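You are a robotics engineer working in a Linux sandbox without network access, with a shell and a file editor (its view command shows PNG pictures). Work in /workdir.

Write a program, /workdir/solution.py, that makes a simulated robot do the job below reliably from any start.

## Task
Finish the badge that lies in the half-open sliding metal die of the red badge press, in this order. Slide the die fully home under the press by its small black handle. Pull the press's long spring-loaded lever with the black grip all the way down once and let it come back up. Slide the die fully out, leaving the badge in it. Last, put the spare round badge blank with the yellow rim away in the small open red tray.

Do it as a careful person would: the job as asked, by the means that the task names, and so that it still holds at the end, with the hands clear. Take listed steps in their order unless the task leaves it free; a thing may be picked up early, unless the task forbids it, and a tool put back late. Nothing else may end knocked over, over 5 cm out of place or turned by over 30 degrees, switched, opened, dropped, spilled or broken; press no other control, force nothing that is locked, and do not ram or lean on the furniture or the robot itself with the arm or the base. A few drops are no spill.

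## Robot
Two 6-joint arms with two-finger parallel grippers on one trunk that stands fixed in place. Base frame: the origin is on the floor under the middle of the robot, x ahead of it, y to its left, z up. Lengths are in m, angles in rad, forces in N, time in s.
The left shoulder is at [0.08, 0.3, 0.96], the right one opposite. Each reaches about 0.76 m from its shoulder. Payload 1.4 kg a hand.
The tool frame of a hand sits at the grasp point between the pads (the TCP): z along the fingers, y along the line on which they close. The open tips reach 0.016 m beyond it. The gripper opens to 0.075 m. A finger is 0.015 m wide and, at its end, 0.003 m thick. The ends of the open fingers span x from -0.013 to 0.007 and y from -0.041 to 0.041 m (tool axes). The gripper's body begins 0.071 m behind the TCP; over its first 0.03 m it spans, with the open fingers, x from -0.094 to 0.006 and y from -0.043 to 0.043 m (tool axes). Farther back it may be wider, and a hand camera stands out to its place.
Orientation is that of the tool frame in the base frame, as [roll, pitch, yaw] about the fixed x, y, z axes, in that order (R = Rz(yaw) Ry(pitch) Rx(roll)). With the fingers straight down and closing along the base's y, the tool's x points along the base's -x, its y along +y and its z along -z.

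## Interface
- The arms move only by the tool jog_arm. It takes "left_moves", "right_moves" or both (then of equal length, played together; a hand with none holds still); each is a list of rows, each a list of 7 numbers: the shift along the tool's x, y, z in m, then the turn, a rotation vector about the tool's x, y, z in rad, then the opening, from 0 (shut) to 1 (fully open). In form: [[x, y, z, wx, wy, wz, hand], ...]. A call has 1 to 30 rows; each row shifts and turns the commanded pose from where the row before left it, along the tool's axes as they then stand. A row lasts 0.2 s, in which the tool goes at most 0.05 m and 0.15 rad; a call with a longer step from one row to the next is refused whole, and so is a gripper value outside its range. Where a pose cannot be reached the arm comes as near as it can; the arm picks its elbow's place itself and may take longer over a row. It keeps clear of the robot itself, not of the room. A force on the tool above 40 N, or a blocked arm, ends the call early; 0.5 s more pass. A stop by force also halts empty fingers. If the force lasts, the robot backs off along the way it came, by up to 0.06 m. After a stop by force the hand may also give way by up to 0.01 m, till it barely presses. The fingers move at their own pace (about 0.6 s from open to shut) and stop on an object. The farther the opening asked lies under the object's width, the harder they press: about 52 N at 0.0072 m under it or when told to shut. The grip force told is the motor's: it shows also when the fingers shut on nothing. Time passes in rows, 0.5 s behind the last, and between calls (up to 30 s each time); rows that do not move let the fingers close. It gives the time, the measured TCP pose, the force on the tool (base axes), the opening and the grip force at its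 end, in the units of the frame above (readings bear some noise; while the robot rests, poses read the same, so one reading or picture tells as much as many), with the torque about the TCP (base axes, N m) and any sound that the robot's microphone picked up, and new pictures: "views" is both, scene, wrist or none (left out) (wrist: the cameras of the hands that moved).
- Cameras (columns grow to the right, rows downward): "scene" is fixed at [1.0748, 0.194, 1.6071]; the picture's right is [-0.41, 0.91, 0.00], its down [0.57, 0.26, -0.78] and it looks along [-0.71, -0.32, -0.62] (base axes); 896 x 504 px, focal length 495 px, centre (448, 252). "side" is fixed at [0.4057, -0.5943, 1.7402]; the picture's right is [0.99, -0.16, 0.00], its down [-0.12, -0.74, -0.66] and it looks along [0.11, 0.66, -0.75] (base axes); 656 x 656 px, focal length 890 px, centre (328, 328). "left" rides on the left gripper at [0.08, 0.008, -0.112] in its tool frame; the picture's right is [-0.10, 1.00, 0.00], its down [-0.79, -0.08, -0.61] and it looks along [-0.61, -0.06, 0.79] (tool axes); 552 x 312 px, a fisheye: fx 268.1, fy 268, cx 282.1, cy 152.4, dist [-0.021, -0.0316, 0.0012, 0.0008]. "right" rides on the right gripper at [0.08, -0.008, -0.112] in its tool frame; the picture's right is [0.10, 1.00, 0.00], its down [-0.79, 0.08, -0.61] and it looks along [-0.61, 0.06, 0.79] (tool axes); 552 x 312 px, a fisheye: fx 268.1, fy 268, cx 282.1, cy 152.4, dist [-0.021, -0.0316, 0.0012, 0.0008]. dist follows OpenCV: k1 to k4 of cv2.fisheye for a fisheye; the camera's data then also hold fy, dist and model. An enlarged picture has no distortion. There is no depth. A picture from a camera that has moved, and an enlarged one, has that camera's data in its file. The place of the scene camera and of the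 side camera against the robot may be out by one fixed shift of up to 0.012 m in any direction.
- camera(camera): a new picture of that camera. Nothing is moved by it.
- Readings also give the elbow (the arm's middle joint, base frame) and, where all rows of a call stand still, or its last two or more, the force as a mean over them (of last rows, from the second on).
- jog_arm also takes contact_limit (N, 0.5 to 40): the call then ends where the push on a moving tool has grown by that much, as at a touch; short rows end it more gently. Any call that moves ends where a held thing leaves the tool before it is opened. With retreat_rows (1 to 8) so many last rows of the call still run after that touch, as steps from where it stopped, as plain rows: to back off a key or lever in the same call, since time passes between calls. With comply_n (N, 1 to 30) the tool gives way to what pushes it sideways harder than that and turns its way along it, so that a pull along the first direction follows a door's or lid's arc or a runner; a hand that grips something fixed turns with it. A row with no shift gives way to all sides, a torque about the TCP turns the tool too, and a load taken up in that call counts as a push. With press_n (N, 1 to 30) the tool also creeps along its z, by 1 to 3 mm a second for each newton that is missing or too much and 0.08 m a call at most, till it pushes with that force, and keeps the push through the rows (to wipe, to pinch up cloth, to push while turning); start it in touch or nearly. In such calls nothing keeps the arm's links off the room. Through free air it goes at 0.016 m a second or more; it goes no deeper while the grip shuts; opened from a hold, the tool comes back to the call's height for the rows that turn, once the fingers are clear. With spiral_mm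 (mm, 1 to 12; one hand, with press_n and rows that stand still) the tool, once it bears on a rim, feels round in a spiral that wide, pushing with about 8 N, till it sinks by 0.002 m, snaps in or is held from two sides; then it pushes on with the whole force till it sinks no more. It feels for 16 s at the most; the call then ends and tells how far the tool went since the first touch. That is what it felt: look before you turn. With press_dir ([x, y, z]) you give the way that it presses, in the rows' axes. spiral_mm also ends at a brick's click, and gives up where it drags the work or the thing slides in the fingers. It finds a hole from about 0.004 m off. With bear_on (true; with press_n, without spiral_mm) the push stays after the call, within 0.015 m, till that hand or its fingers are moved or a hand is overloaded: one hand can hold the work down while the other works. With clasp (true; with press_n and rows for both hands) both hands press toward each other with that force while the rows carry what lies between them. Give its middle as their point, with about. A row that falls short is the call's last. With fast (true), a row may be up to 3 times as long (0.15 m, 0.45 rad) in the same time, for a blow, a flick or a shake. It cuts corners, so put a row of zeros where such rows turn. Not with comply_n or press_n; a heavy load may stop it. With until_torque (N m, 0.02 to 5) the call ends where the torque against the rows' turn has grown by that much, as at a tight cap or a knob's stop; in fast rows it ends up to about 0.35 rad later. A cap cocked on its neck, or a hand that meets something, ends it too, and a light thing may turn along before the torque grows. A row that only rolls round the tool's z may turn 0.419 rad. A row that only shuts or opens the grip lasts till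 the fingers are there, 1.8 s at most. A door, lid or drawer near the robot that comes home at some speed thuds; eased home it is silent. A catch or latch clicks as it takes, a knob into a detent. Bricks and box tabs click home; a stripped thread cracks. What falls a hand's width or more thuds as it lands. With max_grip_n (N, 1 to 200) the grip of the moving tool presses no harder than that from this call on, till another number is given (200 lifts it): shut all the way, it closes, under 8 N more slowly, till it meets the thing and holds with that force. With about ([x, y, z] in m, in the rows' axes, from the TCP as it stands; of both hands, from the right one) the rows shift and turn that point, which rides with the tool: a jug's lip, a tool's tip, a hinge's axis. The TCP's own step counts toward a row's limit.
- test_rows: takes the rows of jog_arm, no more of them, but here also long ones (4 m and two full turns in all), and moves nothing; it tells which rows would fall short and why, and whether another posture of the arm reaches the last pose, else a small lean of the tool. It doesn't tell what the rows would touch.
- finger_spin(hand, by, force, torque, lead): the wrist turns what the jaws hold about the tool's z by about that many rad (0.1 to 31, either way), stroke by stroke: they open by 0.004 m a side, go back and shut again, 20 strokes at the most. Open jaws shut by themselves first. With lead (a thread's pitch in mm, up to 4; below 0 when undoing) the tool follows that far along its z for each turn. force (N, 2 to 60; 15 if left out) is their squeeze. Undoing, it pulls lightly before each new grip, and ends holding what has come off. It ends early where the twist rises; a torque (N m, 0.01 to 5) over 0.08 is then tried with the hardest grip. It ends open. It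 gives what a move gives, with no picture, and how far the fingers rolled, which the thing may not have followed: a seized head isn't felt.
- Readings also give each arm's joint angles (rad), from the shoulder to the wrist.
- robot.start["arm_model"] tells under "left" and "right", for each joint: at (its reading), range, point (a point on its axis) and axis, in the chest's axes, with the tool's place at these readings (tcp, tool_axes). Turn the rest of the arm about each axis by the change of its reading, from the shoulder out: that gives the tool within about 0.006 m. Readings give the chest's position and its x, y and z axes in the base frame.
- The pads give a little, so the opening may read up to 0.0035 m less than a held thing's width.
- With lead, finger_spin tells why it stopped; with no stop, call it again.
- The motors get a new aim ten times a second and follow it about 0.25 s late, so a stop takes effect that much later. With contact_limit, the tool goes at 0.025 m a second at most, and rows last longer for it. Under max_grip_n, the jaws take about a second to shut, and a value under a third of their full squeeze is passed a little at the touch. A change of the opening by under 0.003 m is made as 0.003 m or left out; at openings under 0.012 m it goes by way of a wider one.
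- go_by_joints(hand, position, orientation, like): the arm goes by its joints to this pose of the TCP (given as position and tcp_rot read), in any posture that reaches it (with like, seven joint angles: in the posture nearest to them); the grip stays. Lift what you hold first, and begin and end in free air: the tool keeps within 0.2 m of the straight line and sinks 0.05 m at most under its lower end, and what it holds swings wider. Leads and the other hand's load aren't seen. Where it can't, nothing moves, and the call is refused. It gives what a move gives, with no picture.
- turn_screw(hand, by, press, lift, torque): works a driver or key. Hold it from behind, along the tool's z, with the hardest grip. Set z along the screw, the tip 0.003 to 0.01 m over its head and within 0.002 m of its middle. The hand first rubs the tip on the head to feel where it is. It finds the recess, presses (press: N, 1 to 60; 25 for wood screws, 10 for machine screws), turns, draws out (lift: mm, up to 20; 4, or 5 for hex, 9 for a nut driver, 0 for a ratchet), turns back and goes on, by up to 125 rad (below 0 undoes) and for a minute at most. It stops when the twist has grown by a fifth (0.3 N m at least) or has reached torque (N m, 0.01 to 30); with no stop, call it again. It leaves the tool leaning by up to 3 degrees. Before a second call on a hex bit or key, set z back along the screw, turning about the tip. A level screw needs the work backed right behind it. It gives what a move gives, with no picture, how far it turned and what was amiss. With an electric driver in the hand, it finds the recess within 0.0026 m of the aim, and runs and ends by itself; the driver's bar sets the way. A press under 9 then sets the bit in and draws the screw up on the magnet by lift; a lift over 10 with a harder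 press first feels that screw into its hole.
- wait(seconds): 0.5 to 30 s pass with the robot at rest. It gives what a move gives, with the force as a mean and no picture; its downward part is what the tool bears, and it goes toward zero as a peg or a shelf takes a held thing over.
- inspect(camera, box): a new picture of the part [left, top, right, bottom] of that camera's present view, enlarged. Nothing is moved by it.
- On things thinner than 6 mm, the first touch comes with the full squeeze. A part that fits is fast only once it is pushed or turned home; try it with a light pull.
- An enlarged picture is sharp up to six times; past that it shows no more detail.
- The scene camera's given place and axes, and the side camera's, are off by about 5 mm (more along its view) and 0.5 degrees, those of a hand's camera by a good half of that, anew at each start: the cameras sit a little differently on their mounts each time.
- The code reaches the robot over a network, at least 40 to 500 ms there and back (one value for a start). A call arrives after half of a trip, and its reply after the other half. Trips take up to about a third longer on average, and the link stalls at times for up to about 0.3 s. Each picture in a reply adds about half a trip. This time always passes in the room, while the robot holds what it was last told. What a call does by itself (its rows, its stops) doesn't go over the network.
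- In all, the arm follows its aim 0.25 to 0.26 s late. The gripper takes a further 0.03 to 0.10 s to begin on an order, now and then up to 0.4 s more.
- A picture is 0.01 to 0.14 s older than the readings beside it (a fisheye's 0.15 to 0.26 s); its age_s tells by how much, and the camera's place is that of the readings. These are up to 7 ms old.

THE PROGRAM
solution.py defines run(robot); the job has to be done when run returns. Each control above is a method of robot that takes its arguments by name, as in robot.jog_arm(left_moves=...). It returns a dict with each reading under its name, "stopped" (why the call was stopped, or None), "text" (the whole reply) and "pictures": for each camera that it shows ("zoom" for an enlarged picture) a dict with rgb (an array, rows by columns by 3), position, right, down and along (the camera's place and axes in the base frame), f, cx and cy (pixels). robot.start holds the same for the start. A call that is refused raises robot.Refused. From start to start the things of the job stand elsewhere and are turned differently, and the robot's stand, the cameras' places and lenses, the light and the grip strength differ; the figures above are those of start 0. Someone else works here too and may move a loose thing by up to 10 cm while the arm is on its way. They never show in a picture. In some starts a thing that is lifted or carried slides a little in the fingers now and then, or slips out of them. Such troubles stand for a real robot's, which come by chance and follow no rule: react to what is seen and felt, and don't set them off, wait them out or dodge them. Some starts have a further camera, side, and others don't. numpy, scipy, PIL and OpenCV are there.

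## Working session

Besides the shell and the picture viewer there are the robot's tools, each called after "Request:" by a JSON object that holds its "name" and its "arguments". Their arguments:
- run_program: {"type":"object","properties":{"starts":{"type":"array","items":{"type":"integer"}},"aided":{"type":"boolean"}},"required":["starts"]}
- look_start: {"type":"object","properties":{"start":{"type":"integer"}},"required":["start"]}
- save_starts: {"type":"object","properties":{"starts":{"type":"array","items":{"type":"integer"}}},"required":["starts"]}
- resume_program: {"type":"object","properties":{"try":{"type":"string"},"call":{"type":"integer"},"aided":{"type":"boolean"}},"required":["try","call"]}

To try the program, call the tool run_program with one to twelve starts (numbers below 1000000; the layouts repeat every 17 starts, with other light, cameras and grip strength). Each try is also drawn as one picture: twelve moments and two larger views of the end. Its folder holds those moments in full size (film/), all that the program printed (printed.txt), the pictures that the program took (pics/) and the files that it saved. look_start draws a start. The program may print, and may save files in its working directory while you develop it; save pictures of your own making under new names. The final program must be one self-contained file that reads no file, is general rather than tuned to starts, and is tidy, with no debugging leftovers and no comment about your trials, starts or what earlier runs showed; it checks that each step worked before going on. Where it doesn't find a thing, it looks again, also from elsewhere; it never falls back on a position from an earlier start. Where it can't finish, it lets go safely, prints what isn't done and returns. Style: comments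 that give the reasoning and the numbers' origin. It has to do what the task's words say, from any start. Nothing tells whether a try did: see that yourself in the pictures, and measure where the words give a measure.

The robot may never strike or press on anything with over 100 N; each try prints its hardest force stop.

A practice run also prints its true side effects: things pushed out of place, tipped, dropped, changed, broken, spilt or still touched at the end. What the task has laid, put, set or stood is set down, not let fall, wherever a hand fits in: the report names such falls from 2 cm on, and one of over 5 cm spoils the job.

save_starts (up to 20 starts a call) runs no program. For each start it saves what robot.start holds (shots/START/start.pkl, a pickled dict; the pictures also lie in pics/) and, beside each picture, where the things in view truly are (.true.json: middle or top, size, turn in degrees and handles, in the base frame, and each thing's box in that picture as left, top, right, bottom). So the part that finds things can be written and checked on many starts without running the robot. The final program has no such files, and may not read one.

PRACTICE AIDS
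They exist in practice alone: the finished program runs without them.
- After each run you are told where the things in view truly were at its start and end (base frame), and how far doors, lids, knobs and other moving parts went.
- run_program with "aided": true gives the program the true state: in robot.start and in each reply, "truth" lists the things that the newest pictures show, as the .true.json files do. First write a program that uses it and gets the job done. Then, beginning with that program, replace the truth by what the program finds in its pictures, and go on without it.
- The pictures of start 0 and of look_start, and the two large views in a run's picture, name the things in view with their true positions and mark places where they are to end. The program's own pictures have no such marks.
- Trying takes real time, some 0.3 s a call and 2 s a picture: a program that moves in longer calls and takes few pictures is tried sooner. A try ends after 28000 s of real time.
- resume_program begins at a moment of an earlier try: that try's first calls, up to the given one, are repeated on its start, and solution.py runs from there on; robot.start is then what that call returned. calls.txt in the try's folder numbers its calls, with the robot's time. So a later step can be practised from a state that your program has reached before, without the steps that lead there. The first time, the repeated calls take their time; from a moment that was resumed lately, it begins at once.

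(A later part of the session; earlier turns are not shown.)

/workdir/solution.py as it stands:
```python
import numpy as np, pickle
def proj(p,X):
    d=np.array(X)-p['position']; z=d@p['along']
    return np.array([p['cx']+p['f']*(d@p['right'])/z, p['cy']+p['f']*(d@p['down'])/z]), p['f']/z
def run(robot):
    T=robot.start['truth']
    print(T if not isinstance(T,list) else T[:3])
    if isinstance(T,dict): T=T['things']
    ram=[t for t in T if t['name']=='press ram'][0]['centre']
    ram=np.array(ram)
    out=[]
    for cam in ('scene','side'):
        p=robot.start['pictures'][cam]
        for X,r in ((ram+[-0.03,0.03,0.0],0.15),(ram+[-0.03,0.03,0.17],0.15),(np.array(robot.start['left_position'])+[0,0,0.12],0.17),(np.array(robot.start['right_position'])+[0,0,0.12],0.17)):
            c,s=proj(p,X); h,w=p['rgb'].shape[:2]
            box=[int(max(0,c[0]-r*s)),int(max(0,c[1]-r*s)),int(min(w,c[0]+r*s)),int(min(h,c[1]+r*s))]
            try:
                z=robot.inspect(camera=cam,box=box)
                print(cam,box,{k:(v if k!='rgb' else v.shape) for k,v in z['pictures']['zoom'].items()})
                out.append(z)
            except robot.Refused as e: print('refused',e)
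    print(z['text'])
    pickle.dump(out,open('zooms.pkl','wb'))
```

View /workdir/pics/hand.png

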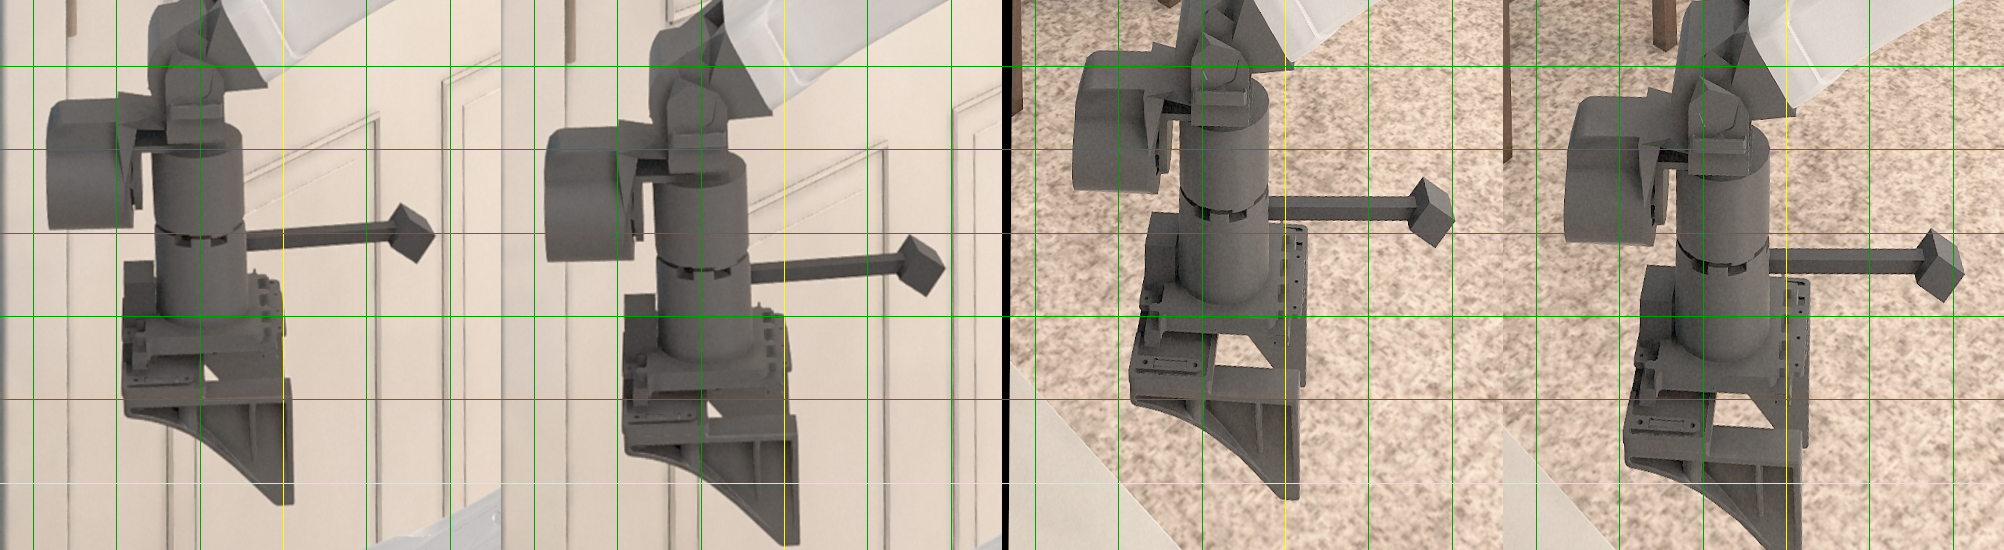

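```bash
cd /workdir; cat > kin.py <<'E'
import numpy as np,pickle
from scipy.spatial.transform import Rotation as Rot
from scipy.optimize import least_squares
st=pickle.load(open('/workdir/shots/0/start.pkl','rb'))
AM=st['arm_model']; CH=np.array([0,0,0.96])
def fk(hand,q,links=False):
    m=AM[hand]; R=np.eye(3); t=np.zeros(3); L=[]
    for a,p,ax,qi in zip(m['at'],m['point'],m['axis'],q):
        ax=np.array(ax,float);p=np.array(p)
        if np.linalg.norm(ax)>0:
            Ri=Rot.from_rotvec(ax/np.linalg.norm(ax)*(qi-a)).as_matrix()
            t=t+R@(p-Ri@p);R=R@Ri
        L.append((R,t+CH))
    P=R@np.array(m['tcp'])+t+CH; Rt=R@np.array(m['tool_axes']).T
    return (P,Rt,L) if links else (P,Rt)
def ik(hand,P,R,q0=None):
    m=AM[hand]; rng=np.array(m['range']); idx=[0,1,3,4,5,6]
    q=np.array(m['at'] if q0 is None else q0)
    def res(x):
        q[idx]=x; p,r=fk(hand,q)
        return np.r_[p-P,0.2*Rot.from_matrix(r@R.T).as_rotvec()]
    s=least_squares(res,q[idx],bounds=(rng[idx,0],rng[idx,1])); q[idx]=s.x
    return q.copy(),np.linalg.norm(s.fun)
def box(lo,hi,n=0.008):
    g=[np.linspace(a,b,max(2,int((b-a)/n)+1)) for a,b in zip(lo,hi)]
    return np.stack(np.meshgrid(*g),-1).reshape(-1,3)
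def hand_pts(w):
    P={}
    zs=[0.016,-0.026,-0.04,-0.071]; 
    f=[]
    for z in np.arange(-0.071,-0.01,0.005):
        xm=np.interp(-z,[-0.016,0.026,0.04,0.071],[-0.006,-0.05,-0.094,-0.094])
        for x in np.linspace(xm,0.006,10):
            for s in(-1,1):
                for t in (0,0.008): f.append([x,s*(w/2+t),z])
    for s in(-1,1): f.append([-0.094,s*(w/2+0.008),-0.04])
    P['finger']=np.array(f)
    P['body']=box([-0.094,-0.043,-0.101],[0.006,0.043,-0.071])
    a=np.linspace(0,6.28,16)
    P['wrist']=np.array([[-0.044+0.029*np.cos(t),0.029*np.sin(t),z] for t in a for z in np.arange(-0.2,-0.1,0.01)])
    P['cam']=box([0.066,-0.022,-0.141],[0.098,0.022,-0.108])
    return P
def arm_pts(hand,L):
    m=AM[hand];P={}
    tcp=np.array(m['tcp'])
    mot=box([0.075,-0.03,0.135],[0.145,0.03,0.215])+tcp
    P['j6']=mot@L[4][0].T+L[4][1]
    j5=np.array(m['point'][4]);el=np.array(m['point'][3])
    b=box([-0.035,-0.04,-0.04],[0.04,0.04,0.04])+j5
    P['j5']=b@L[4][0].T+L[4][1]
    fa=np.vstack([box([-0.01,-0.035,-0.02],[0.01,0.035,0.04],0.02)+j5+(el-j5)*s for s in np.linspace(0,1,15)])
    P['fore']=fa@L[3][0].T+L[3][1]
    return P
def dbox(P,lo,hi): return np.linalg.norm(np.maximum(0,np.maximum(np.array(lo)-P,P-np.array(hi))),axis=1)
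def dseg(P,a,b):
    a=np.array(a);b=np.array(b);t=np.clip((P-a)@(b-a)/((b-a)@(b-a)),0,1); return np.linalg.norm(P-a-t[:,None]*(b-a),axis=1)
def press_d(P,ang=0,grip=True):
    piv=np.array([-0.02,0,0.16]);a=np.radians(62-ang);g=piv+0.1926*np.array([np.cos(a),0,np.sin(a)])
    D={'cheek':dbox(P,[-0.07,-0.032,0.112],[0.018,0.032,0.164]),'ram':dseg(P,[0,0,0.065],[0,0,0.07])-0.024,'rod':dseg(P,piv,g)-0.008,'low':P[:,2]-0.03}
    if grip:D['grip']=dseg(P,g-[0,0.04,0],g+[0,0.04,0])-0.012
    return {k:v.min() for k,v in D.items()}
def frame(o,yaw=np.radians(135)):
    return np.array([o[0],o[1],0.75]),Rot.from_euler('z',yaw).as_matrix()
def tool(head,tilt,side=0):
    # heading (0: along -X of the press frame), forward tilt, sideways tilt
    return Rot.from_euler('z',180+head,degrees=True).as_matrix()@Rot.from_euler('x',side,degrees=True).as_matrix()@Rot.from_euler('y',-tilt,degrees=True).as_matrix()@np.diag([-1,1,-1])
def check(hand,o,p,Rl,w=0.04,ang=0,grip=True):
    O,F=frame(o); q,e=ik(hand,O+F@p,F@Rl); P,R,L=fk(hand,q,True)
    pts={k:(v@R.T+P-O)@F for k,v in hand_pts(w).items()}
    pts.update({k:(v-O)@F for k,v in arm_pts(hand,L).items()})
    c=sorted((round(d*1000),k,n) for k,v in pts.items() for n,d in press_d(v,ang,grip).items() if not(k=='finger' and n=='low'))
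    return q,e,c[:4]
if __name__=='__main__':
    for o in ((0.697,-0.216),(0.626,-0.145)):
      for hand,head,tilt,side in (('right',0,45,0),('right',0,50,0),('right',20,48,0),('right',35,50,0),('right',30,45,10),('right',45,45,15),('right',60,40,20),('right',90,25,20),('right',90,25,15),('left',0,48,0)):
        for u in (0.0645,0.15):
            Rl=tool(head,tilt,-side)
            q,e,c=check(hand,o,np.array([u,0,0.04])-0.004*Rl[:,2],Rl)
            print(o,hand,head,tilt,side,u,np.round(q,2),round(e,4),c)
E
python3 kin.py
```

```text
(0.697, -0.216) right 0 45 0 0.0645 [0.35 1.44 0.   0.3  1.   2.27 0.99] 0.0 [(11, 'finger', 'cheek'), (20, 'cam', 'low'), (31, 'finger', 'ram'), (33, 'body', 'cheek')]
(0.697, -0.216) right 0 45 0 0.15 [0.5  1.18 0.   0.82 0.86 2.32 1.17] 0.0 [(20, 'cam', 'low'), (59, 'body', 'low'), (97, 'finger', 'cheek'), (101, 'wrist', 'low')]
(0.697, -0.216) right 0 50 0 0.0645 [0.37 1.3  0.   0.63 0.76 2.35 0.97] 0.0 [(7, 'cam', 'low'), (20, 'finger', 'cheek'), (34, 'finger', 'ram'), (44, 'body', 'cheek')]
(0.697, -0.216) right 0 50 0 0.15 [0.52 1.16 0.   0.9  0.78 2.4  1.17] 0.0 [(7, 'cam', 'low'), (54, 'body', 'low'), (95, 'wrist', 'low'), (105, 'finger', 'cheek')]
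(0.697, -0.216) right 20 48 0 0.0645 [0.33 1.06 0.   1.13 0.27 2.11 0.57] 0.0 [(9, 'finger', 'cheek'), (12, 'cam', 'low'), (25, 'finger', 'ram'), (26, 'body', 'cheek')]
(0.697, -0.216) right 20 48 0 0.15 [0.48 0.95 0.   1.34 0.26 2.2  0.72] 0.0 [(12, 'cam', 'low'), (56, 'body', 'low'), (94, 'finger', 'cheek'), (97, 'wrist', 'low')]
(0.697, -0.216) right 35 50 0 0.0645 [0.29 0.98 0.   1.35 0.   1.92 0.31] 0.0 [(7, 'cam', 'low'), (9, 'finger', 'cheek'), (19, 'body', 'cheek'), (20, 'finger', 'ram')]
(0.697, -0.216) right 35 50 0 0.15 [ 0.45  0.86  0.    1.56 -0.05  2.04  0.43] 0.0 [(7, 'cam', 'low'), (54, 'body', 'low'), (94, 'finger', 'cheek'), (95, 'wrist', 'low')]
(0.697, -0.216) right 30 45 10 0.0645 [0.33 1.12 0.   1.   0.39 2.09 0.35] 0.0 [(11, 'finger', 'cheek'), (16, 'cam', 'low'), (21, 'finger', 'ram'), (24, 'body', 'cheek')]
(0.697, -0.216) right 30 45 10 0.15 [0.49 0.99 0.   1.24 0.35 2.18 0.5 ] 0.0 [(16, 'cam', 'low'), (51, 'body', 'low'), (96, 'finger', 'cheek'), (100, 'wrist', 'low')]
(0.697, -0.216) right 45 45 15 0.0645 [0.32 1.05 0.   1.17 0.19 1.98 0.06] 0.0 [(14, 'cam', 'low'), (20, 'finger', 'cheek'), (20, 'finger', 'ram'), (30, 'body', 'cheek')]
(0.697, -0.216) right 45 45 15 0.15 [0.48 0.93 0.   1.39 0.15 2.08 0.19] 0.0 [(14, 'cam', 'low'), (46, 'body', 'low'), (97, 'wrist', 'low'), (104, 'finger', 'ram')]
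(0.697, -0.216) right 60 40 20 0.0645 [ 0.31  1.05  0.    1.16  0.22  1.87 -0.19] 0.0 [(21, 'finger', 'ram'), (24, 'cam', 'low'), (30, 'finger', 'cheek'), (35, 'body', 'cheek')]
(0.697, -0.216) right 60 40 20 0.15 [ 0.47  0.92  0.    1.4   0.15  1.97 -0.07] 0.0 [(24, 'cam', 'low'), (46, 'body', 'low'), (99, 'wrist', 'low'), (105, 'finger', 'ram')]
(0.697, -0.216) right 90 25 20 0.0645 [ 0.28  1.16  0.    0.85  0.58  1.63 -0.61] 0.0 [(6, 'j6', 'rod'), (19, 'finger', 'ram'), (21, 'j6', 'grip'), (29, 'body', 'cheek')]
(0.697, -0.216) right 90 25 20 0.15 [ 0.42  0.98  0.    1.21  0.42  1.71 -0.48] 0.0 [(57, 'body', 'low'), (59, 'cam', 'low'), (83, 'j6', 'grip'), (88, 'j6', 'rod')]
(0.697, -0.216) right 90 25 15 0.0645 [ 0.25  1.22  0.    0.7   0.71  1.56 -0.59] 0.0 [(-6, 'j6', 'rod'), (18, 'finger', 'ram'), (19, 'j5', 'grip'), (20, 'j6', 'grip')]
(0.697, -0.216) right 90 25 15 0.15 [ 0.4   1.    0.    1.14  0.5   1.63 -0.46] 0.0 [(62, 'body', 'low'), (62, 'cam', 'low'), (66, 'j6', 'grip'), (72, 'j6', 'rod')]
(0.697, -0.216) left 0 48 0 0.0645 [ 0.66  1.57  0.    0.24  0.33  1.48 -0.08] 0.0505 [(-12, 'cam', 'low'), (45, 'body', 'low'), (70, 'finger', 'cheek'), (74, 'finger', 'ram')]
(0.697, -0.216) left 0 48 0 0.15 [ 0.64  1.28  0.    0.74  0.3   1.46 -0.1 ] 0.0 [(12, 'cam', 'low'), (56, 'body', 'low'), (97, 'wrist', 'low'), (102, 'finger', 'cheek')]
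(0.626, -0.145) right 0 45 0 0.0645 [0.52 1.16 0.   0.85 0.87 2.32 1.21] 0.0 [(11, 'finger', 'cheek'), (20, 'cam', 'low'), (31, 'finger', 'ram'), (33, 'body', 'cheek')]
(0.626, -0.145) right 0 45 0 0.15 [0.69 1.13 0.   0.9  1.01 2.35 1.43] 0.0 [(20, 'cam', 'low'), (59, 'body', 'low'), (97, 'finger', 'cheek'), (101, 'wrist', 'low')]
(0.626, -0.145) right 0 50 0 0.0645 [0.55 1.15 0.   0.92 0.8  2.41 1.21] 0.0 [(7, 'cam', 'low'), (20, 'finger', 'cheek'), (34, 'finger', 'ram'), (44, 'body', 'cheek')]
(0.626, -0.145) right 0 50 0 0.15 [0.71 1.14 0.   0.92 0.99 2.44 1.45] 0.0 [(7, 'cam', 'low'), (54, 'body', 'low'), (95, 'wrist', 'low'), (105, 'finger', 'cheek')]
(0.626, -0.145) right 20 48 0 0.0645 [0.51 0.93 0.   1.36 0.27 2.22 0.75] 0.0 [(9, 'finger', 'cheek'), (12, 'cam', 'low'), (25, 'finger', 'ram'), (26, 'body', 'cheek')]
(0.626, -0.145) right 20 48 0 0.15 [0.68 0.9  0.   1.42 0.37 2.3  0.94] 0.0 [(12, 'cam', 'low'), (56, 'body', 'low'), (94, 'finger', 'cheek'), (97, 'wrist', 'low')]
(0.626, -0.145) right 35 50 0 0.0645 [ 0.48  0.85  0.    1.59 -0.05  2.06  0.46] 0.0 [(7, 'cam', 'low'), (9, 'finger', 'cheek'), (19, 'body', 'cheek'), (20, 'finger', 'ram')]
(0.626, -0.145) right 35 50 0 0.15 [0.66 0.8  0.   1.67 0.   2.17 0.62] 0.0 [(7, 'cam', 'low'), (54, 'body', 'low'), (94, 'finger', 'cheek'), (95, 'wrist', 'low')]
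(0.626, -0.145) right 30 45 10 0.0645 [0.51 0.98 0.   1.26 0.36 2.19 0.53] 0.0 [(11, 'finger', 'cheek'), (16, 'cam', 'low'), (21, 'finger', 'ram'), (24, 'body', 'cheek')]
(0.626, -0.145) right 30 45 10 0.15 [0.68 0.94 0.   1.32 0.46 2.27 0.72] 0.0 [(16, 'cam', 'low'), (51, 'body', 'low'), (96, 'finger', 'cheek'), (100, 'wrist', 'low')]
(0.626, -0.145) right 45 45 15 0.0645 [0.51 0.92 0.   1.42 0.15 2.1  0.21] 0.0 [(14, 'cam', 'low'), (20, 'finger', 'cheek'), (20, 'finger', 'ram'), (30, 'body', 'cheek')]
(0.626, -0.145) right 45 45 15 0.15 [0.68 0.87 0.   1.49 0.22 2.2  0.38] 0.0 [(14, 'cam', 'low'), (46, 'body', 'low'), (97, 'wrist', 'low'), (104, 'finger', 'ram')]
(0.626, -0.145) right 60 40 20 0.0645 [ 0.49  0.91  0.    1.43  0.14  1.99 -0.04] 0.0 [(21, 'finger', 'ram'), (24, 'cam', 'low'), (30, 'finger', 'cheek'), (35, 'body', 'cheek')]
(0.626, -0.145) right 60 40 20 0.15 [0.67 0.85 0.   1.51 0.18 2.09 0.12] 0.0 [(24, 'cam', 'low'), (46, 'body', 'low'), (99, 'wrist', 'low'), (105, 'finger', 'ram')]
(0.626, -0.145) right 90 25 20 0.0645 [ 0.45  0.95  0.    1.25  0.41  1.72 -0.46] 0.0 [(17, 'j6', 'rod'), (19, 'finger', 'ram'), (22, 'j6', 'grip'), (24, 'j5', 'grip')]
(0.626, -0.145) right 90 25 20 0.15 [ 0.62  0.88  0.    1.39  0.37  1.81 -0.31] 0.0 [(57, 'body', 'low'), (59, 'cam', 'low'), (92, 'j5', 'grip'), (92, 'j6', 'grip')]
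(0.626, -0.145) right 90 25 15 0.0645 [ 0.42  0.97  0.    1.19  0.48  1.64 -0.44] 0.0 [(5, 'j6', 'rod'), (13, 'j5', 'grip'), (18, 'finger', 'ram'), (20, 'j6', 'grip')]
(0.626, -0.145) right 90 25 15 0.15 [ 0.59  0.88  0.    1.36  0.42  1.72 -0.29] 0.0 [(62, 'body', 'low'), (62, 'cam', 'low'), (75, 'j6', 'grip'), (78, 'j5', 'grip')]
(0.626, -0.145) left 0 48 0 0.0645 [ 0.63  1.18  0.    0.93  0.2   1.46 -0.1 ] 0.0 [(12, 'cam', 'low'), (16, 'finger', 'cheek'), (33, 'finger', 'ram'), (33, 'j6', 'rod')]
(0.626, -0.145) left 0 48 0 0.15 [ 0.6   0.84  0.    1.6  -0.13  1.44 -0.12] 0.0 [(12, 'cam', 'low'), (56, 'body', 'low'), (97, 'wrist', 'low'), (102, 'finger', 'cheek')]
```

```bash
cd /workdir; cat > devlib.py <<'E'
import numpy as np, pickle
from scipy.spatial.transform import Rotation as Rot
np.set_printoptions(precision=4,suppress=True,linewidth=160)
LOG=[]
def tool(head,tilt,side=0):
    return Rot.from_euler('z',180+head,degrees=True).as_matrix()@Rot.from_euler('x',-side,degrees=True).as_matrix()@Rot.from_euler('y',-tilt,degrees=True).as_matrix()@np.diag([-1,1,-1])
class Arm:
    def __init__(s,robot,hand):
        s.r=robot;s.h=hand;s.read(robot.start);s.cp=s.p.copy();s.cR=s.R.copy();s.g=1.0
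    def read(s,r):
        s.last=r;s.p=np.array(r[s.h+'_position']);s.R=Rot.from_euler('xyz',r[s.h+'_tcp_rot']).as_matrix();s.f=np.array(r[s.h+'_wrist_force']);s.w=r[s.h+'_gripper_width']
    def show(s,tag=''):
        print(tag,'t',s.last['t'],'p',s.p,'lag mm',np.round((s.p-s.cp)*1000,1),'deg',np.round(np.degrees(Rot.from_matrix(s.R@s.cR.T).as_rotvec()),1),'F',s.f,'w',s.w,s.last[s.h+'_grip_force'],s.last['stopped'])
    def rows(s,rows,**kw):
        r=s.r.jog_arm(**{s.h+'_moves':[list(map(float,x)) for x in rows]},**kw);s.read(r);return r
    def move(s,p,R=None,g=None,step=0.025,rstep=0.1,**kw):
        R=s.cR if R is None else R; s.g=s.g if g is None else g
        w=Rot.from_matrix(s.cR.T@R).as_rotvec();d=np.array(p)-s.cp
        n=max(1,int(np.ceil(max(np.linalg.norm(d)/step,np.linalg.norm(w)/rstep))))
        rows=[];Rc=s.cR
        for i in range(n):
            rows.append([*(Rc.T@d/n),*(w/n),s.g]);Rc=Rc@Rot.from_rotvec(w/n).as_matrix()
        for i in range(0,n,30): r=s.rows(rows[i:i+30],**kw)
        s.cp=np.array(p,float);s.cR=R;return r
def press_frame(robot):
    T=robot.start['truth']
    die=[t for t in T if t['name']=='badge press lever'][0]
    u=np.array([-1,1,0])/2**.5
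    O=np.array(die['pivot'])+0.02*u;O[2]=0.75
    return O,np.c_[u,np.cross([0,0,1],u),[0,0,1]]
def snap(robot,arm,tag,boxes=([96,0,456,203],)):
    r=robot.camera(camera=arm.h); rec=dict(tag=tag,pic=r['pictures'][arm.h],p=arm.p,R=arm.R,q=arm.last[arm.h+'_joint angles'],truth=r.get('truth'),hand=arm.h,w=arm.w,zoom=[])
    for b in boxes:
        rec['zoom'].append(robot.inspect(camera=arm.h,box=list(b))['pictures']['zoom'])
    LOG.append(rec);pickle.dump(LOG,open('log.pkl','wb'));return rec
E
cat > exp.py <<'E'
def run(robot):
    O,F=press_frame(robot);a=Arm(robot,'right')
    for i in range(2):
        r=a.rows([[0,0,0,0,0,0,1]]*3);a.show('zero')
    print(r['text'])
    P=lambda *x:O+F@np.array(x)
    a.move(P(0.25,0.22,0.17),F@tool(45,25));a.show('a')
    for i in range(2):
        r=a.rows([[0,0,0,0,0,0,1]]*3);a.show('zero')
    B=([96,0,456,203],[0,0,552,312])
    snap(robot,a,'a',B)
    for p,R in (((0.24,0.0,0.15),tool(0,30)),((0.22,0.0,0.09),tool(0,45)),((0.17,0.0,0.09),tool(0,45)),((0.17,0.06,0.10),tool(60,40,20)),((0.14,0.03,0.09),tool(60,40,20)),((0.2,0.03,0.15),tool(60,10,20))):
        r=a.move(P(*p),F@R);a.show(str(p));snap(robot,a,str(p),B)
    a.move(a.cp,g=0);r=a.rows([[0,0,0,0,0,0,0]]*3);a.show('shut');snap(robot,a,'shut',B)
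    print(r['text'])
    print(robot.test_rows(right_moves=[[0.1,0,0,0,0,0,1]]))
E
cat devlib.py exp.py > solution.py
```

```text
(no output)
```

Request:
{"name": "run_program", "arguments": {"starts": [0], "aided": true}}

```text
start 0: the program ran to its end; ended at 21 s after 38 calls; force stops 0; side effects: badge press lever was not taken as far as it goes; picture: runs/003_start0/film.png
truly, at the start (base frame, m): badge die middle [0.657, -0.176, 0.773], slid to 0.05 (shut 0.0, open 0.085); badge press lever middle [0.66, -0.179, 1.045], turned to -0.0 degrees (shut 0.0, open 60.0); badge blank middle [0.354, 0.036, 0.753], turned -168.0 degrees; badge tin middle [0.542, 0.03, 0.765], turned 110.0 degrees; badge blank middle [0.655, 0.344, 0.753], turned -45.0 degrees; badge blank middle [0.661, -0.18, 0.784], turned -45.0 degrees; press ram middle [0.697, -0.216, 0.828], slid to 0.0 (shut -0.001, open 0.022); half deck middle [0.718, 0.153, 0.756], turned -139.0 degrees; half deck middle [0.824, 0.259, 0.756], turned -131.0 degrees
truly, at the end (base frame, m): badge die middle [0.657, -0.176, 0.773], slid to 0.05 (shut 0.0, open 0.085); badge press lever middle [0.66, -0.179, 1.045], turned to -0.0 degrees (shut 0.0, open 60.0); badge blank middle [0.354, 0.036, 0.753], turned -168.0 degrees; badge tin middle [0.542, 0.03, 0.765], turned 110.0 degrees; badge blank middle [0.661, -0.18, 0.784], turned -45.0 degrees; press ram middle [0.697, -0.216, 0.828], slid to 0.0 (shut -0.001, open 0.022); badge blank middle [0.655, 0.344, 0.753], turned -45.0 degrees; half deck middle [0.718, 0.153, 0.756], turned -139.0 degrees; card shuffler run button middle [0.882, 0.009, 0.853], slid to -0.0 (shut 0.0, open 0.003); card shuffler battery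 cover middle [0.924, -0.033, 0.866], turned to -0.0 degrees (shut 0.0, open 110.0); card shuffler middle [0.909, -0.018, 0.806], turned -135.0 degrees; shuffler drawer middle [0.897, -0.006, 0.764], slid to 0.0 (shut 0.0, open 0.105); half deck middle [0.824, 0.259, 0.756], turned -131.0 degrees
truly, parts that move: badge die slides from 0 (shut) to 85 (open) mm: 50 at the start, 50 to 50 on the way, 50 at the end; badge press lever turns from 0 (shut) to 60 (open) degrees: -0 at the start, -0 to -0 on the way, -0 at the end; press ram slides from -1 (shut) to 22 (open) mm: 0 at the start, 0 to 0 on the way, 0 at the end; card shuffler run button slides from 0 (shut) to 3 (open) mm: -0 at the start, -0 to -0 on the way, -0 at the end; card shuffler battery cover turns from 0 (shut) to 110 (open) degrees: -0 at the start, -0 to -0 on the way, -0 at the end; shuffler drawer slides from 0 (shut) to 105 (open) mm: 0 at the start, 0 to 0 on the way, 0 at the end; night drawer slides from 0 (shut) to 270 (open) mm: 0 at the start, 0 to 0 on the way, 0 at the end
[0.49, 1.208, 0.0, 0.307, 1.429, 1.958, 0.124]
right_elbow: [0.2951, -0.1739, 1.0541]
right joints allow a turn about the tool's z of: [1.92, -2.269]
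chest position: [-0.0, -0.0, 0.96]
chest axes: [[1.0, 0.0, 0.0], [0.0, 1.0, 0.0], [0.0, 0.0, 1.0]]
{'stopped': None, 'text': 'every row is in reach', 'every row is in reach': '', 'truth': [{'name': 'badge die', 'centre': [0.657, -0.176, 0.773], 'handles': [[0.616, -0.135, 0.786]], 'moves': 'slides', 'axis': [-0.71, 0.71, 0.0], 'now': 0.05, 'shut_open': [0.0, 0.085]}, {'name': 'badge press lever', 'centre': [0.66, -0.179, 1.045], 'handles': [[0.647, -0.166, 1.08]], 'moves': 'turns', 'axis': [-0.71, -0.71, 0.0], 'pivot': [0.711, -0.23, 0.91], 'now': -0.0, 'shut_open': [0.0, 60.0]}, {'name': 'badge blank', 'centre': [0.354, 0.036, 0.753], 'size': [0.044, 0.044, 0.006], 'yaw': -168.0, 'tilt': 0, 'foot_top_z': [0.75, 0.756]}, {'name': 'badge tin', 'centre': [0.542, 0.03, 0.765], 'size': [0.12, 0.1, 0.03], 'yaw': 110.0, 'tilt': 0, 'foot_top_z': [0.75, 0.78]}, {'name': 'badge blank', 'centre': [0.661, -0.18, 0.784], 'size': [0.044, 0.044, 0.006], 'yaw': -45.0, 'tilt': 0, 'foot_top_z': [0.781, 0.787]}, {'name': 'press ram', 'centre': [0.697, -0.216, 0.828], 'moves': 'slides', 'axis': [0.0, 0.0, -1.0], 'now': 0.0, 'shut_open': [-0.001, 0.022]}, {'name': 'badge blank', 'centre': [0.655, 0.344, 0.753], 'size': [0.044, 0.044, 0.006], 'yaw': -45.0, 'tilt': 0, 'foot_top_z': [0.75, 0.756]}, {'name': 'half deck', 'centre': [0.718, 0.153, 0.756], 'size': [0.063, 0.088, 0.013], 'yaw': -139.0, 'tilt': 0, 'foot_top_z': [0.75, 0.763]}, {'name': 'card shuffler run button', 'centre': [0.882, 0.009, 0.853], 'handles': [[0.882, 0.009, 0.857]], 'moves': 'slides', 'axis': [0.0, 0.0, -1.0], 'now': -0.0, 'shut_open': [0.0, 0.003]}, {'name': 'card shuffler battery cover', 'centre': [0.924, -0.033, 0.866], 'handles': [[0.904, -0.013, 0.87]], 'moves': 'turns', 'axis': [0.71, 0.71, 0.0], 'pivot': [0.943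, -0.052, 0.852], 'now': -0.0, 'shut_open': [0.0, 110.0]}, {'name': 'card shuffler', 'centre': [0.909, -0.018, 0.806], 'size': [0.252, 0.12, 0.113], 'yaw': -135.0, 'tilt': 0, 'foot_top_z': [0.75, 0.863]}, {'name': 'shuffler drawer', 'centre': [0.897, -0.006, 0.764], 'handles': [[0.856, 0.035, 0.778]], 'moves': 'slides', 'axis': [-0.71, 0.71, 0.0], 'now': 0.0, 'shut_open': [0.0, 0.105]}, {'name': 'half deck', 'centre': [0.824, 0.259, 0.756], 'size': [0.063, 0.088, 0.013], 'yaw': -131.0, 'tilt': 0, 'foot_top_z': [0.75, 0.763]}], 'pictures': {}}
```

```bash
cd /workdir; cut -c1-220 runs/003_start0/printed.txt | head -90; python3 -c "
import pickle,numpy as np,cv2
L=pickle.load(open('runs/003_start0/log.pkl','rb'))
for l in L[:1]:
    for z in [l['pic']]+l['zoom']: print({k:(v if k!='rgb' else v.shape) for k,v in z.items()})
rows=[np.hstack([l['pic']['rgb'],l['zoom'][0]['rgb'],l['zoom'][1]['rgb']]) for l in L[1:]]
cv2.imwrite('pics/a.png',np.vstack(rows[:6])[...,::-1])
"
```

```text
zero t 1.2 p [ 0.3958 -0.3029  0.8841] lag mm [ 0.  -0.2  0. ] deg [ 0.   0.  -0.1] F [-0.9  0.1  0. ] w 0.075 0.0 None
zero t 2.3 p [ 0.3958 -0.3029  0.8841] lag mm [ 0.  -0.2  0. ] deg [ 0.   0.  -0.1] F [-0.2  0.3  0.1] w 0.075 0.0 None
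t: 2.3
left_position: [0.3972, 0.3021, 0.8848]
left_tcp_rot: [-3.135, 0.003, -3.138]
left_wrist_force: [-1.0, 0.4, 0.2]
left_mean force: [0.09, 0.2, 0.19]
left_ft_torque: [-0.01, -0.02, -0.04]
left_gripper_width: 0.075
left_grip_force: 0.1
left_joint angles: [-0.009, 0.466, 0.0, 1.628, 1.044, 1.564, -0.005]
left_elbow: [0.199, 0.3008, 1.1959]
right_position: [0.3958, -0.3029, 0.8841]
right_tcp_rot: [-3.135, -0.005, -3.142]
right_wrist_force: [-0.2, 0.3, 0.1]
right_mean force: [-0.08, -0.26, -0.12]
right_ft_torque: [-0.01, 0.03, -0.02]
right_gripper_width: 0.075
right_grip_force: 0.0
right_joint angles: [-0.003, 0.468, 0.0, 1.63, 1.049, 1.578, -0.005]
right_elbow: [0.199, -0.3012, 1.1959]
right joints allow a turn about the tool's z of: [2.094, -2.094]
chest position: [-0.0, -0.0, 0.96]
chest axes: [[1.0, 0.0, 0.0], [0.0, 1.0, 0.0], [0.0, 0.0, 1.0]]
a t 4.0 p [ 0.3666 -0.1951  0.9184] lag mm [ 2.1 -0.5 -1.6] deg [0.3 0.5 0.1] F [5.8 1.4 0.9] w 0.075 0.1 None
zero t 5.2 p [ 0.3667 -0.1957  0.9182] lag mm [ 2.2 -1.1 -1.8] deg [ 0.2  0.4 -0. ] F [3.  0.8 1.1] w 0.075 0.0 None
zero t 6.3 p [ 0.3667 -0.1957  0.9182] lag mm [ 2.2 -1.1 -1.8] deg [ 0.2  0.4 -0. ] F [3.  0.6 0. ] w 0.075 0.1 None
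(0.24, 0.0, 0.15) t 8.9 p [ 0.5222 -0.0517  0.902 ] lag mm [-5.  -5.5  2. ] deg [0.2 0.3 1.4] F [ 0.5 -0.6  0.3] w 0.075 0.0 None
(0.22, 0.0, 0.09) t 10.4 p [ 0.5328 -0.0696  0.8296] lag mm [ -8.5  -9.3 -10.4] deg [-0.3  1.5  1.2] F [-2.1 -2.2 -1.8] w 0.075 0.0 None
(0.17, 0.0, 0.09) t 11.8 p [ 0.5724 -0.0999  0.8466] lag mm [-4.2 -4.3  6.6] deg [ 0.1 -0.5  1.2] F [-2.1 -1.5  0.1] w 0.075 0.0 None
(0.17, 0.06, 0.1) t 14.8 p [ 0.5307 -0.1414  0.8453] lag mm [-3.5 -3.3 -4.7] deg [-0.4  0.5  1.1] F [ 0.5  1.4 -1. ] w 0.075 0.0 None
(0.14, 0.03, 0.09) t 16.0 p [ 0.5726 -0.1417  0.8438] lag mm [-4.  -3.6  3.8] deg [-0.  -0.4  1. ] F [-8.  -3.2 -0.1] w 0.075 0.1 None
(0.2, 0.03, 0.15) t 18.0 p [ 0.539  -0.1101  0.8969] lag mm [  4.8 -14.5  -3.1] deg [ 1.4 -5.1  2.8] F [-4.3 -3.2  1.3] w 0.075 0.0 None
shut t 20.6 p [ 0.5374 -0.1107  0.893 ] lag mm [  3.2 -15.1  -7. ] deg [ 1.1 -4.4  2.7] F [-1.3 -1.9  1.2] w 0.0 33.5 None
t: 20.6
left_position: [0.3972, 0.3021, 0.8848]
left_tcp_rot: [-3.135, 0.003, -3.138]
left_wrist_force: [0.7, -0.2, 0.5]
left_mean force: [0.19, 0.07, 0.03]
left_ft_torque: [0.01, 0.0, -0.02]
left_gripper_width: 0.075
left_grip_force: 0.0
left_joint angles: [-0.009, 0.466, 0.0, 1.628, 1.044, 1.564, -0.005]
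left_elbow: [0.199, 0.3008, 1.1959]
right_position: [0.5374, -0.1107, 0.893]
right_tcp_rot: [-2.779, 0.242, -2.77]
right_wrist_force: [-1.3, -1.9, 1.2]
right_mean force: [-1.09, -1.07, 0.51]
right_ft_torque: [-0.01, 0.02, 0.02]
right_gripper_width: 0.0
right_grip_force: 33.5
right_joint angles: [0.49, 1.208, 0.0, 0.307, 1.429, 1.958, 0.124]
right_elbow: [0.2951, -0.1739, 1.0541]
right joints allow a turn about the tool's z of: [1.92, -2.269]
chest position: [-0.0, -0.0, 0.96]
chest axes: [[1.0, 0.0, 0.0], [0.0, 1.0, 0.0], [0.0, 0.0, 1.0]]
{'stopped': None, 'text': 'every row is in reach', 'every row is in reach': '', 'truth': [{'name': 'badge die', 'centre': [0.657, -0.176, 0.773], 'handles': [[0.616, -0.135, 0.786]], 'moves': 'slides', 'axis': [-0.71, 0.
{'position': array([ 0.248 , -0.2034,  0.9856]), 'right': array([-0.0883,  0.9954, -0.0386]), 'down': array([0.4613, 0.0751, 0.884 ]), 'along': array([ 0.8828,  0.0602, -0.4658]), 'f': 268.1, 'cx': 282.1, 'cy': 152.4, 'fy': 268.0, 'dist': array([-0.021 , -0.0316,  0.0012,  0.0008]), 'model': 'fisheye', 'age_s': 0.233, 'rgb': (312, 552, 3)}
{'position': array([ 0.248 , -0.2034,  0.9856]), 'right': array([-0.0883,  0.9954, -0.0386]), 'down': array([0.4613, 0.0751, 0.884 ]), 'along': array([ 0.8828,  0.0602, -0.4658]), 'f': 277.6, 'cx': 291.4, 'cy': 362.4, 'age_s': 0.246, 'rgb': (552, 552, 3)}
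{'position': array([ 0.248 , -0.2034,  0.9856]), 'right': array([-0.0883,  0.9954, -0.0386]), 'down': array([0.4613, 0.0751, 0.884 ]), 'along': array([ 0.8828,  0.0602, -0.4658]), 'f': 128.7, 'cx': 275.8, 'cy': 275.8, 'age_s': 0.237, 'rgb': (552, 552, 3)}Traceback (most recent call last):
  File "<string>", line 6, in <module>
    rows=[np.hstack([l['pic']['rgb'],l['zoom'][0]['rgb'],l['zoom'][1]['rgb']]) for l in L[1:]]
          ~~~~~~~~~^^^^^^^^^^^^^^^^^^^^^^^^^^^^^^^^^^^^^^^^^^^^^^^^^^^^^^^^^^^
    return _nx.concatenate(arrs, 1, dtype=dtype, casting=casting)
           ~~~~~~~~~~~~~~~^^^^^^^^^^^^^^^^^^^^^^^^^^^^^^^^^^^^^^^
ValueError: all the input array dimensions except for the concatenation axis must match exactly, but along dimension 0, the array at index 0 has size 312 and the array at index 1 has size 552
```

View /workdir/pics/a.png

```text
The path /workdir/pics/a.png does not exist. Please provide a valid path.
```

```bash
cd /workdir; python3 -c "
import pickle,numpy as np,cv2
L=pickle.load(open('runs/003_start0/log.pkl','rb'))
A=np.vstack([np.hstack([l['pic']['rgb'] for l in L[1:4]]),np.hstack([l['zoom'][0]['rgb'] for l in L[1:4]]),np.hstack([l['pic']['rgb'] for l in (L[4],L[5],L[7])])])
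cv2.imwrite('pics/a.png',A[...,::-1])
"
```

```text
(no output)
```

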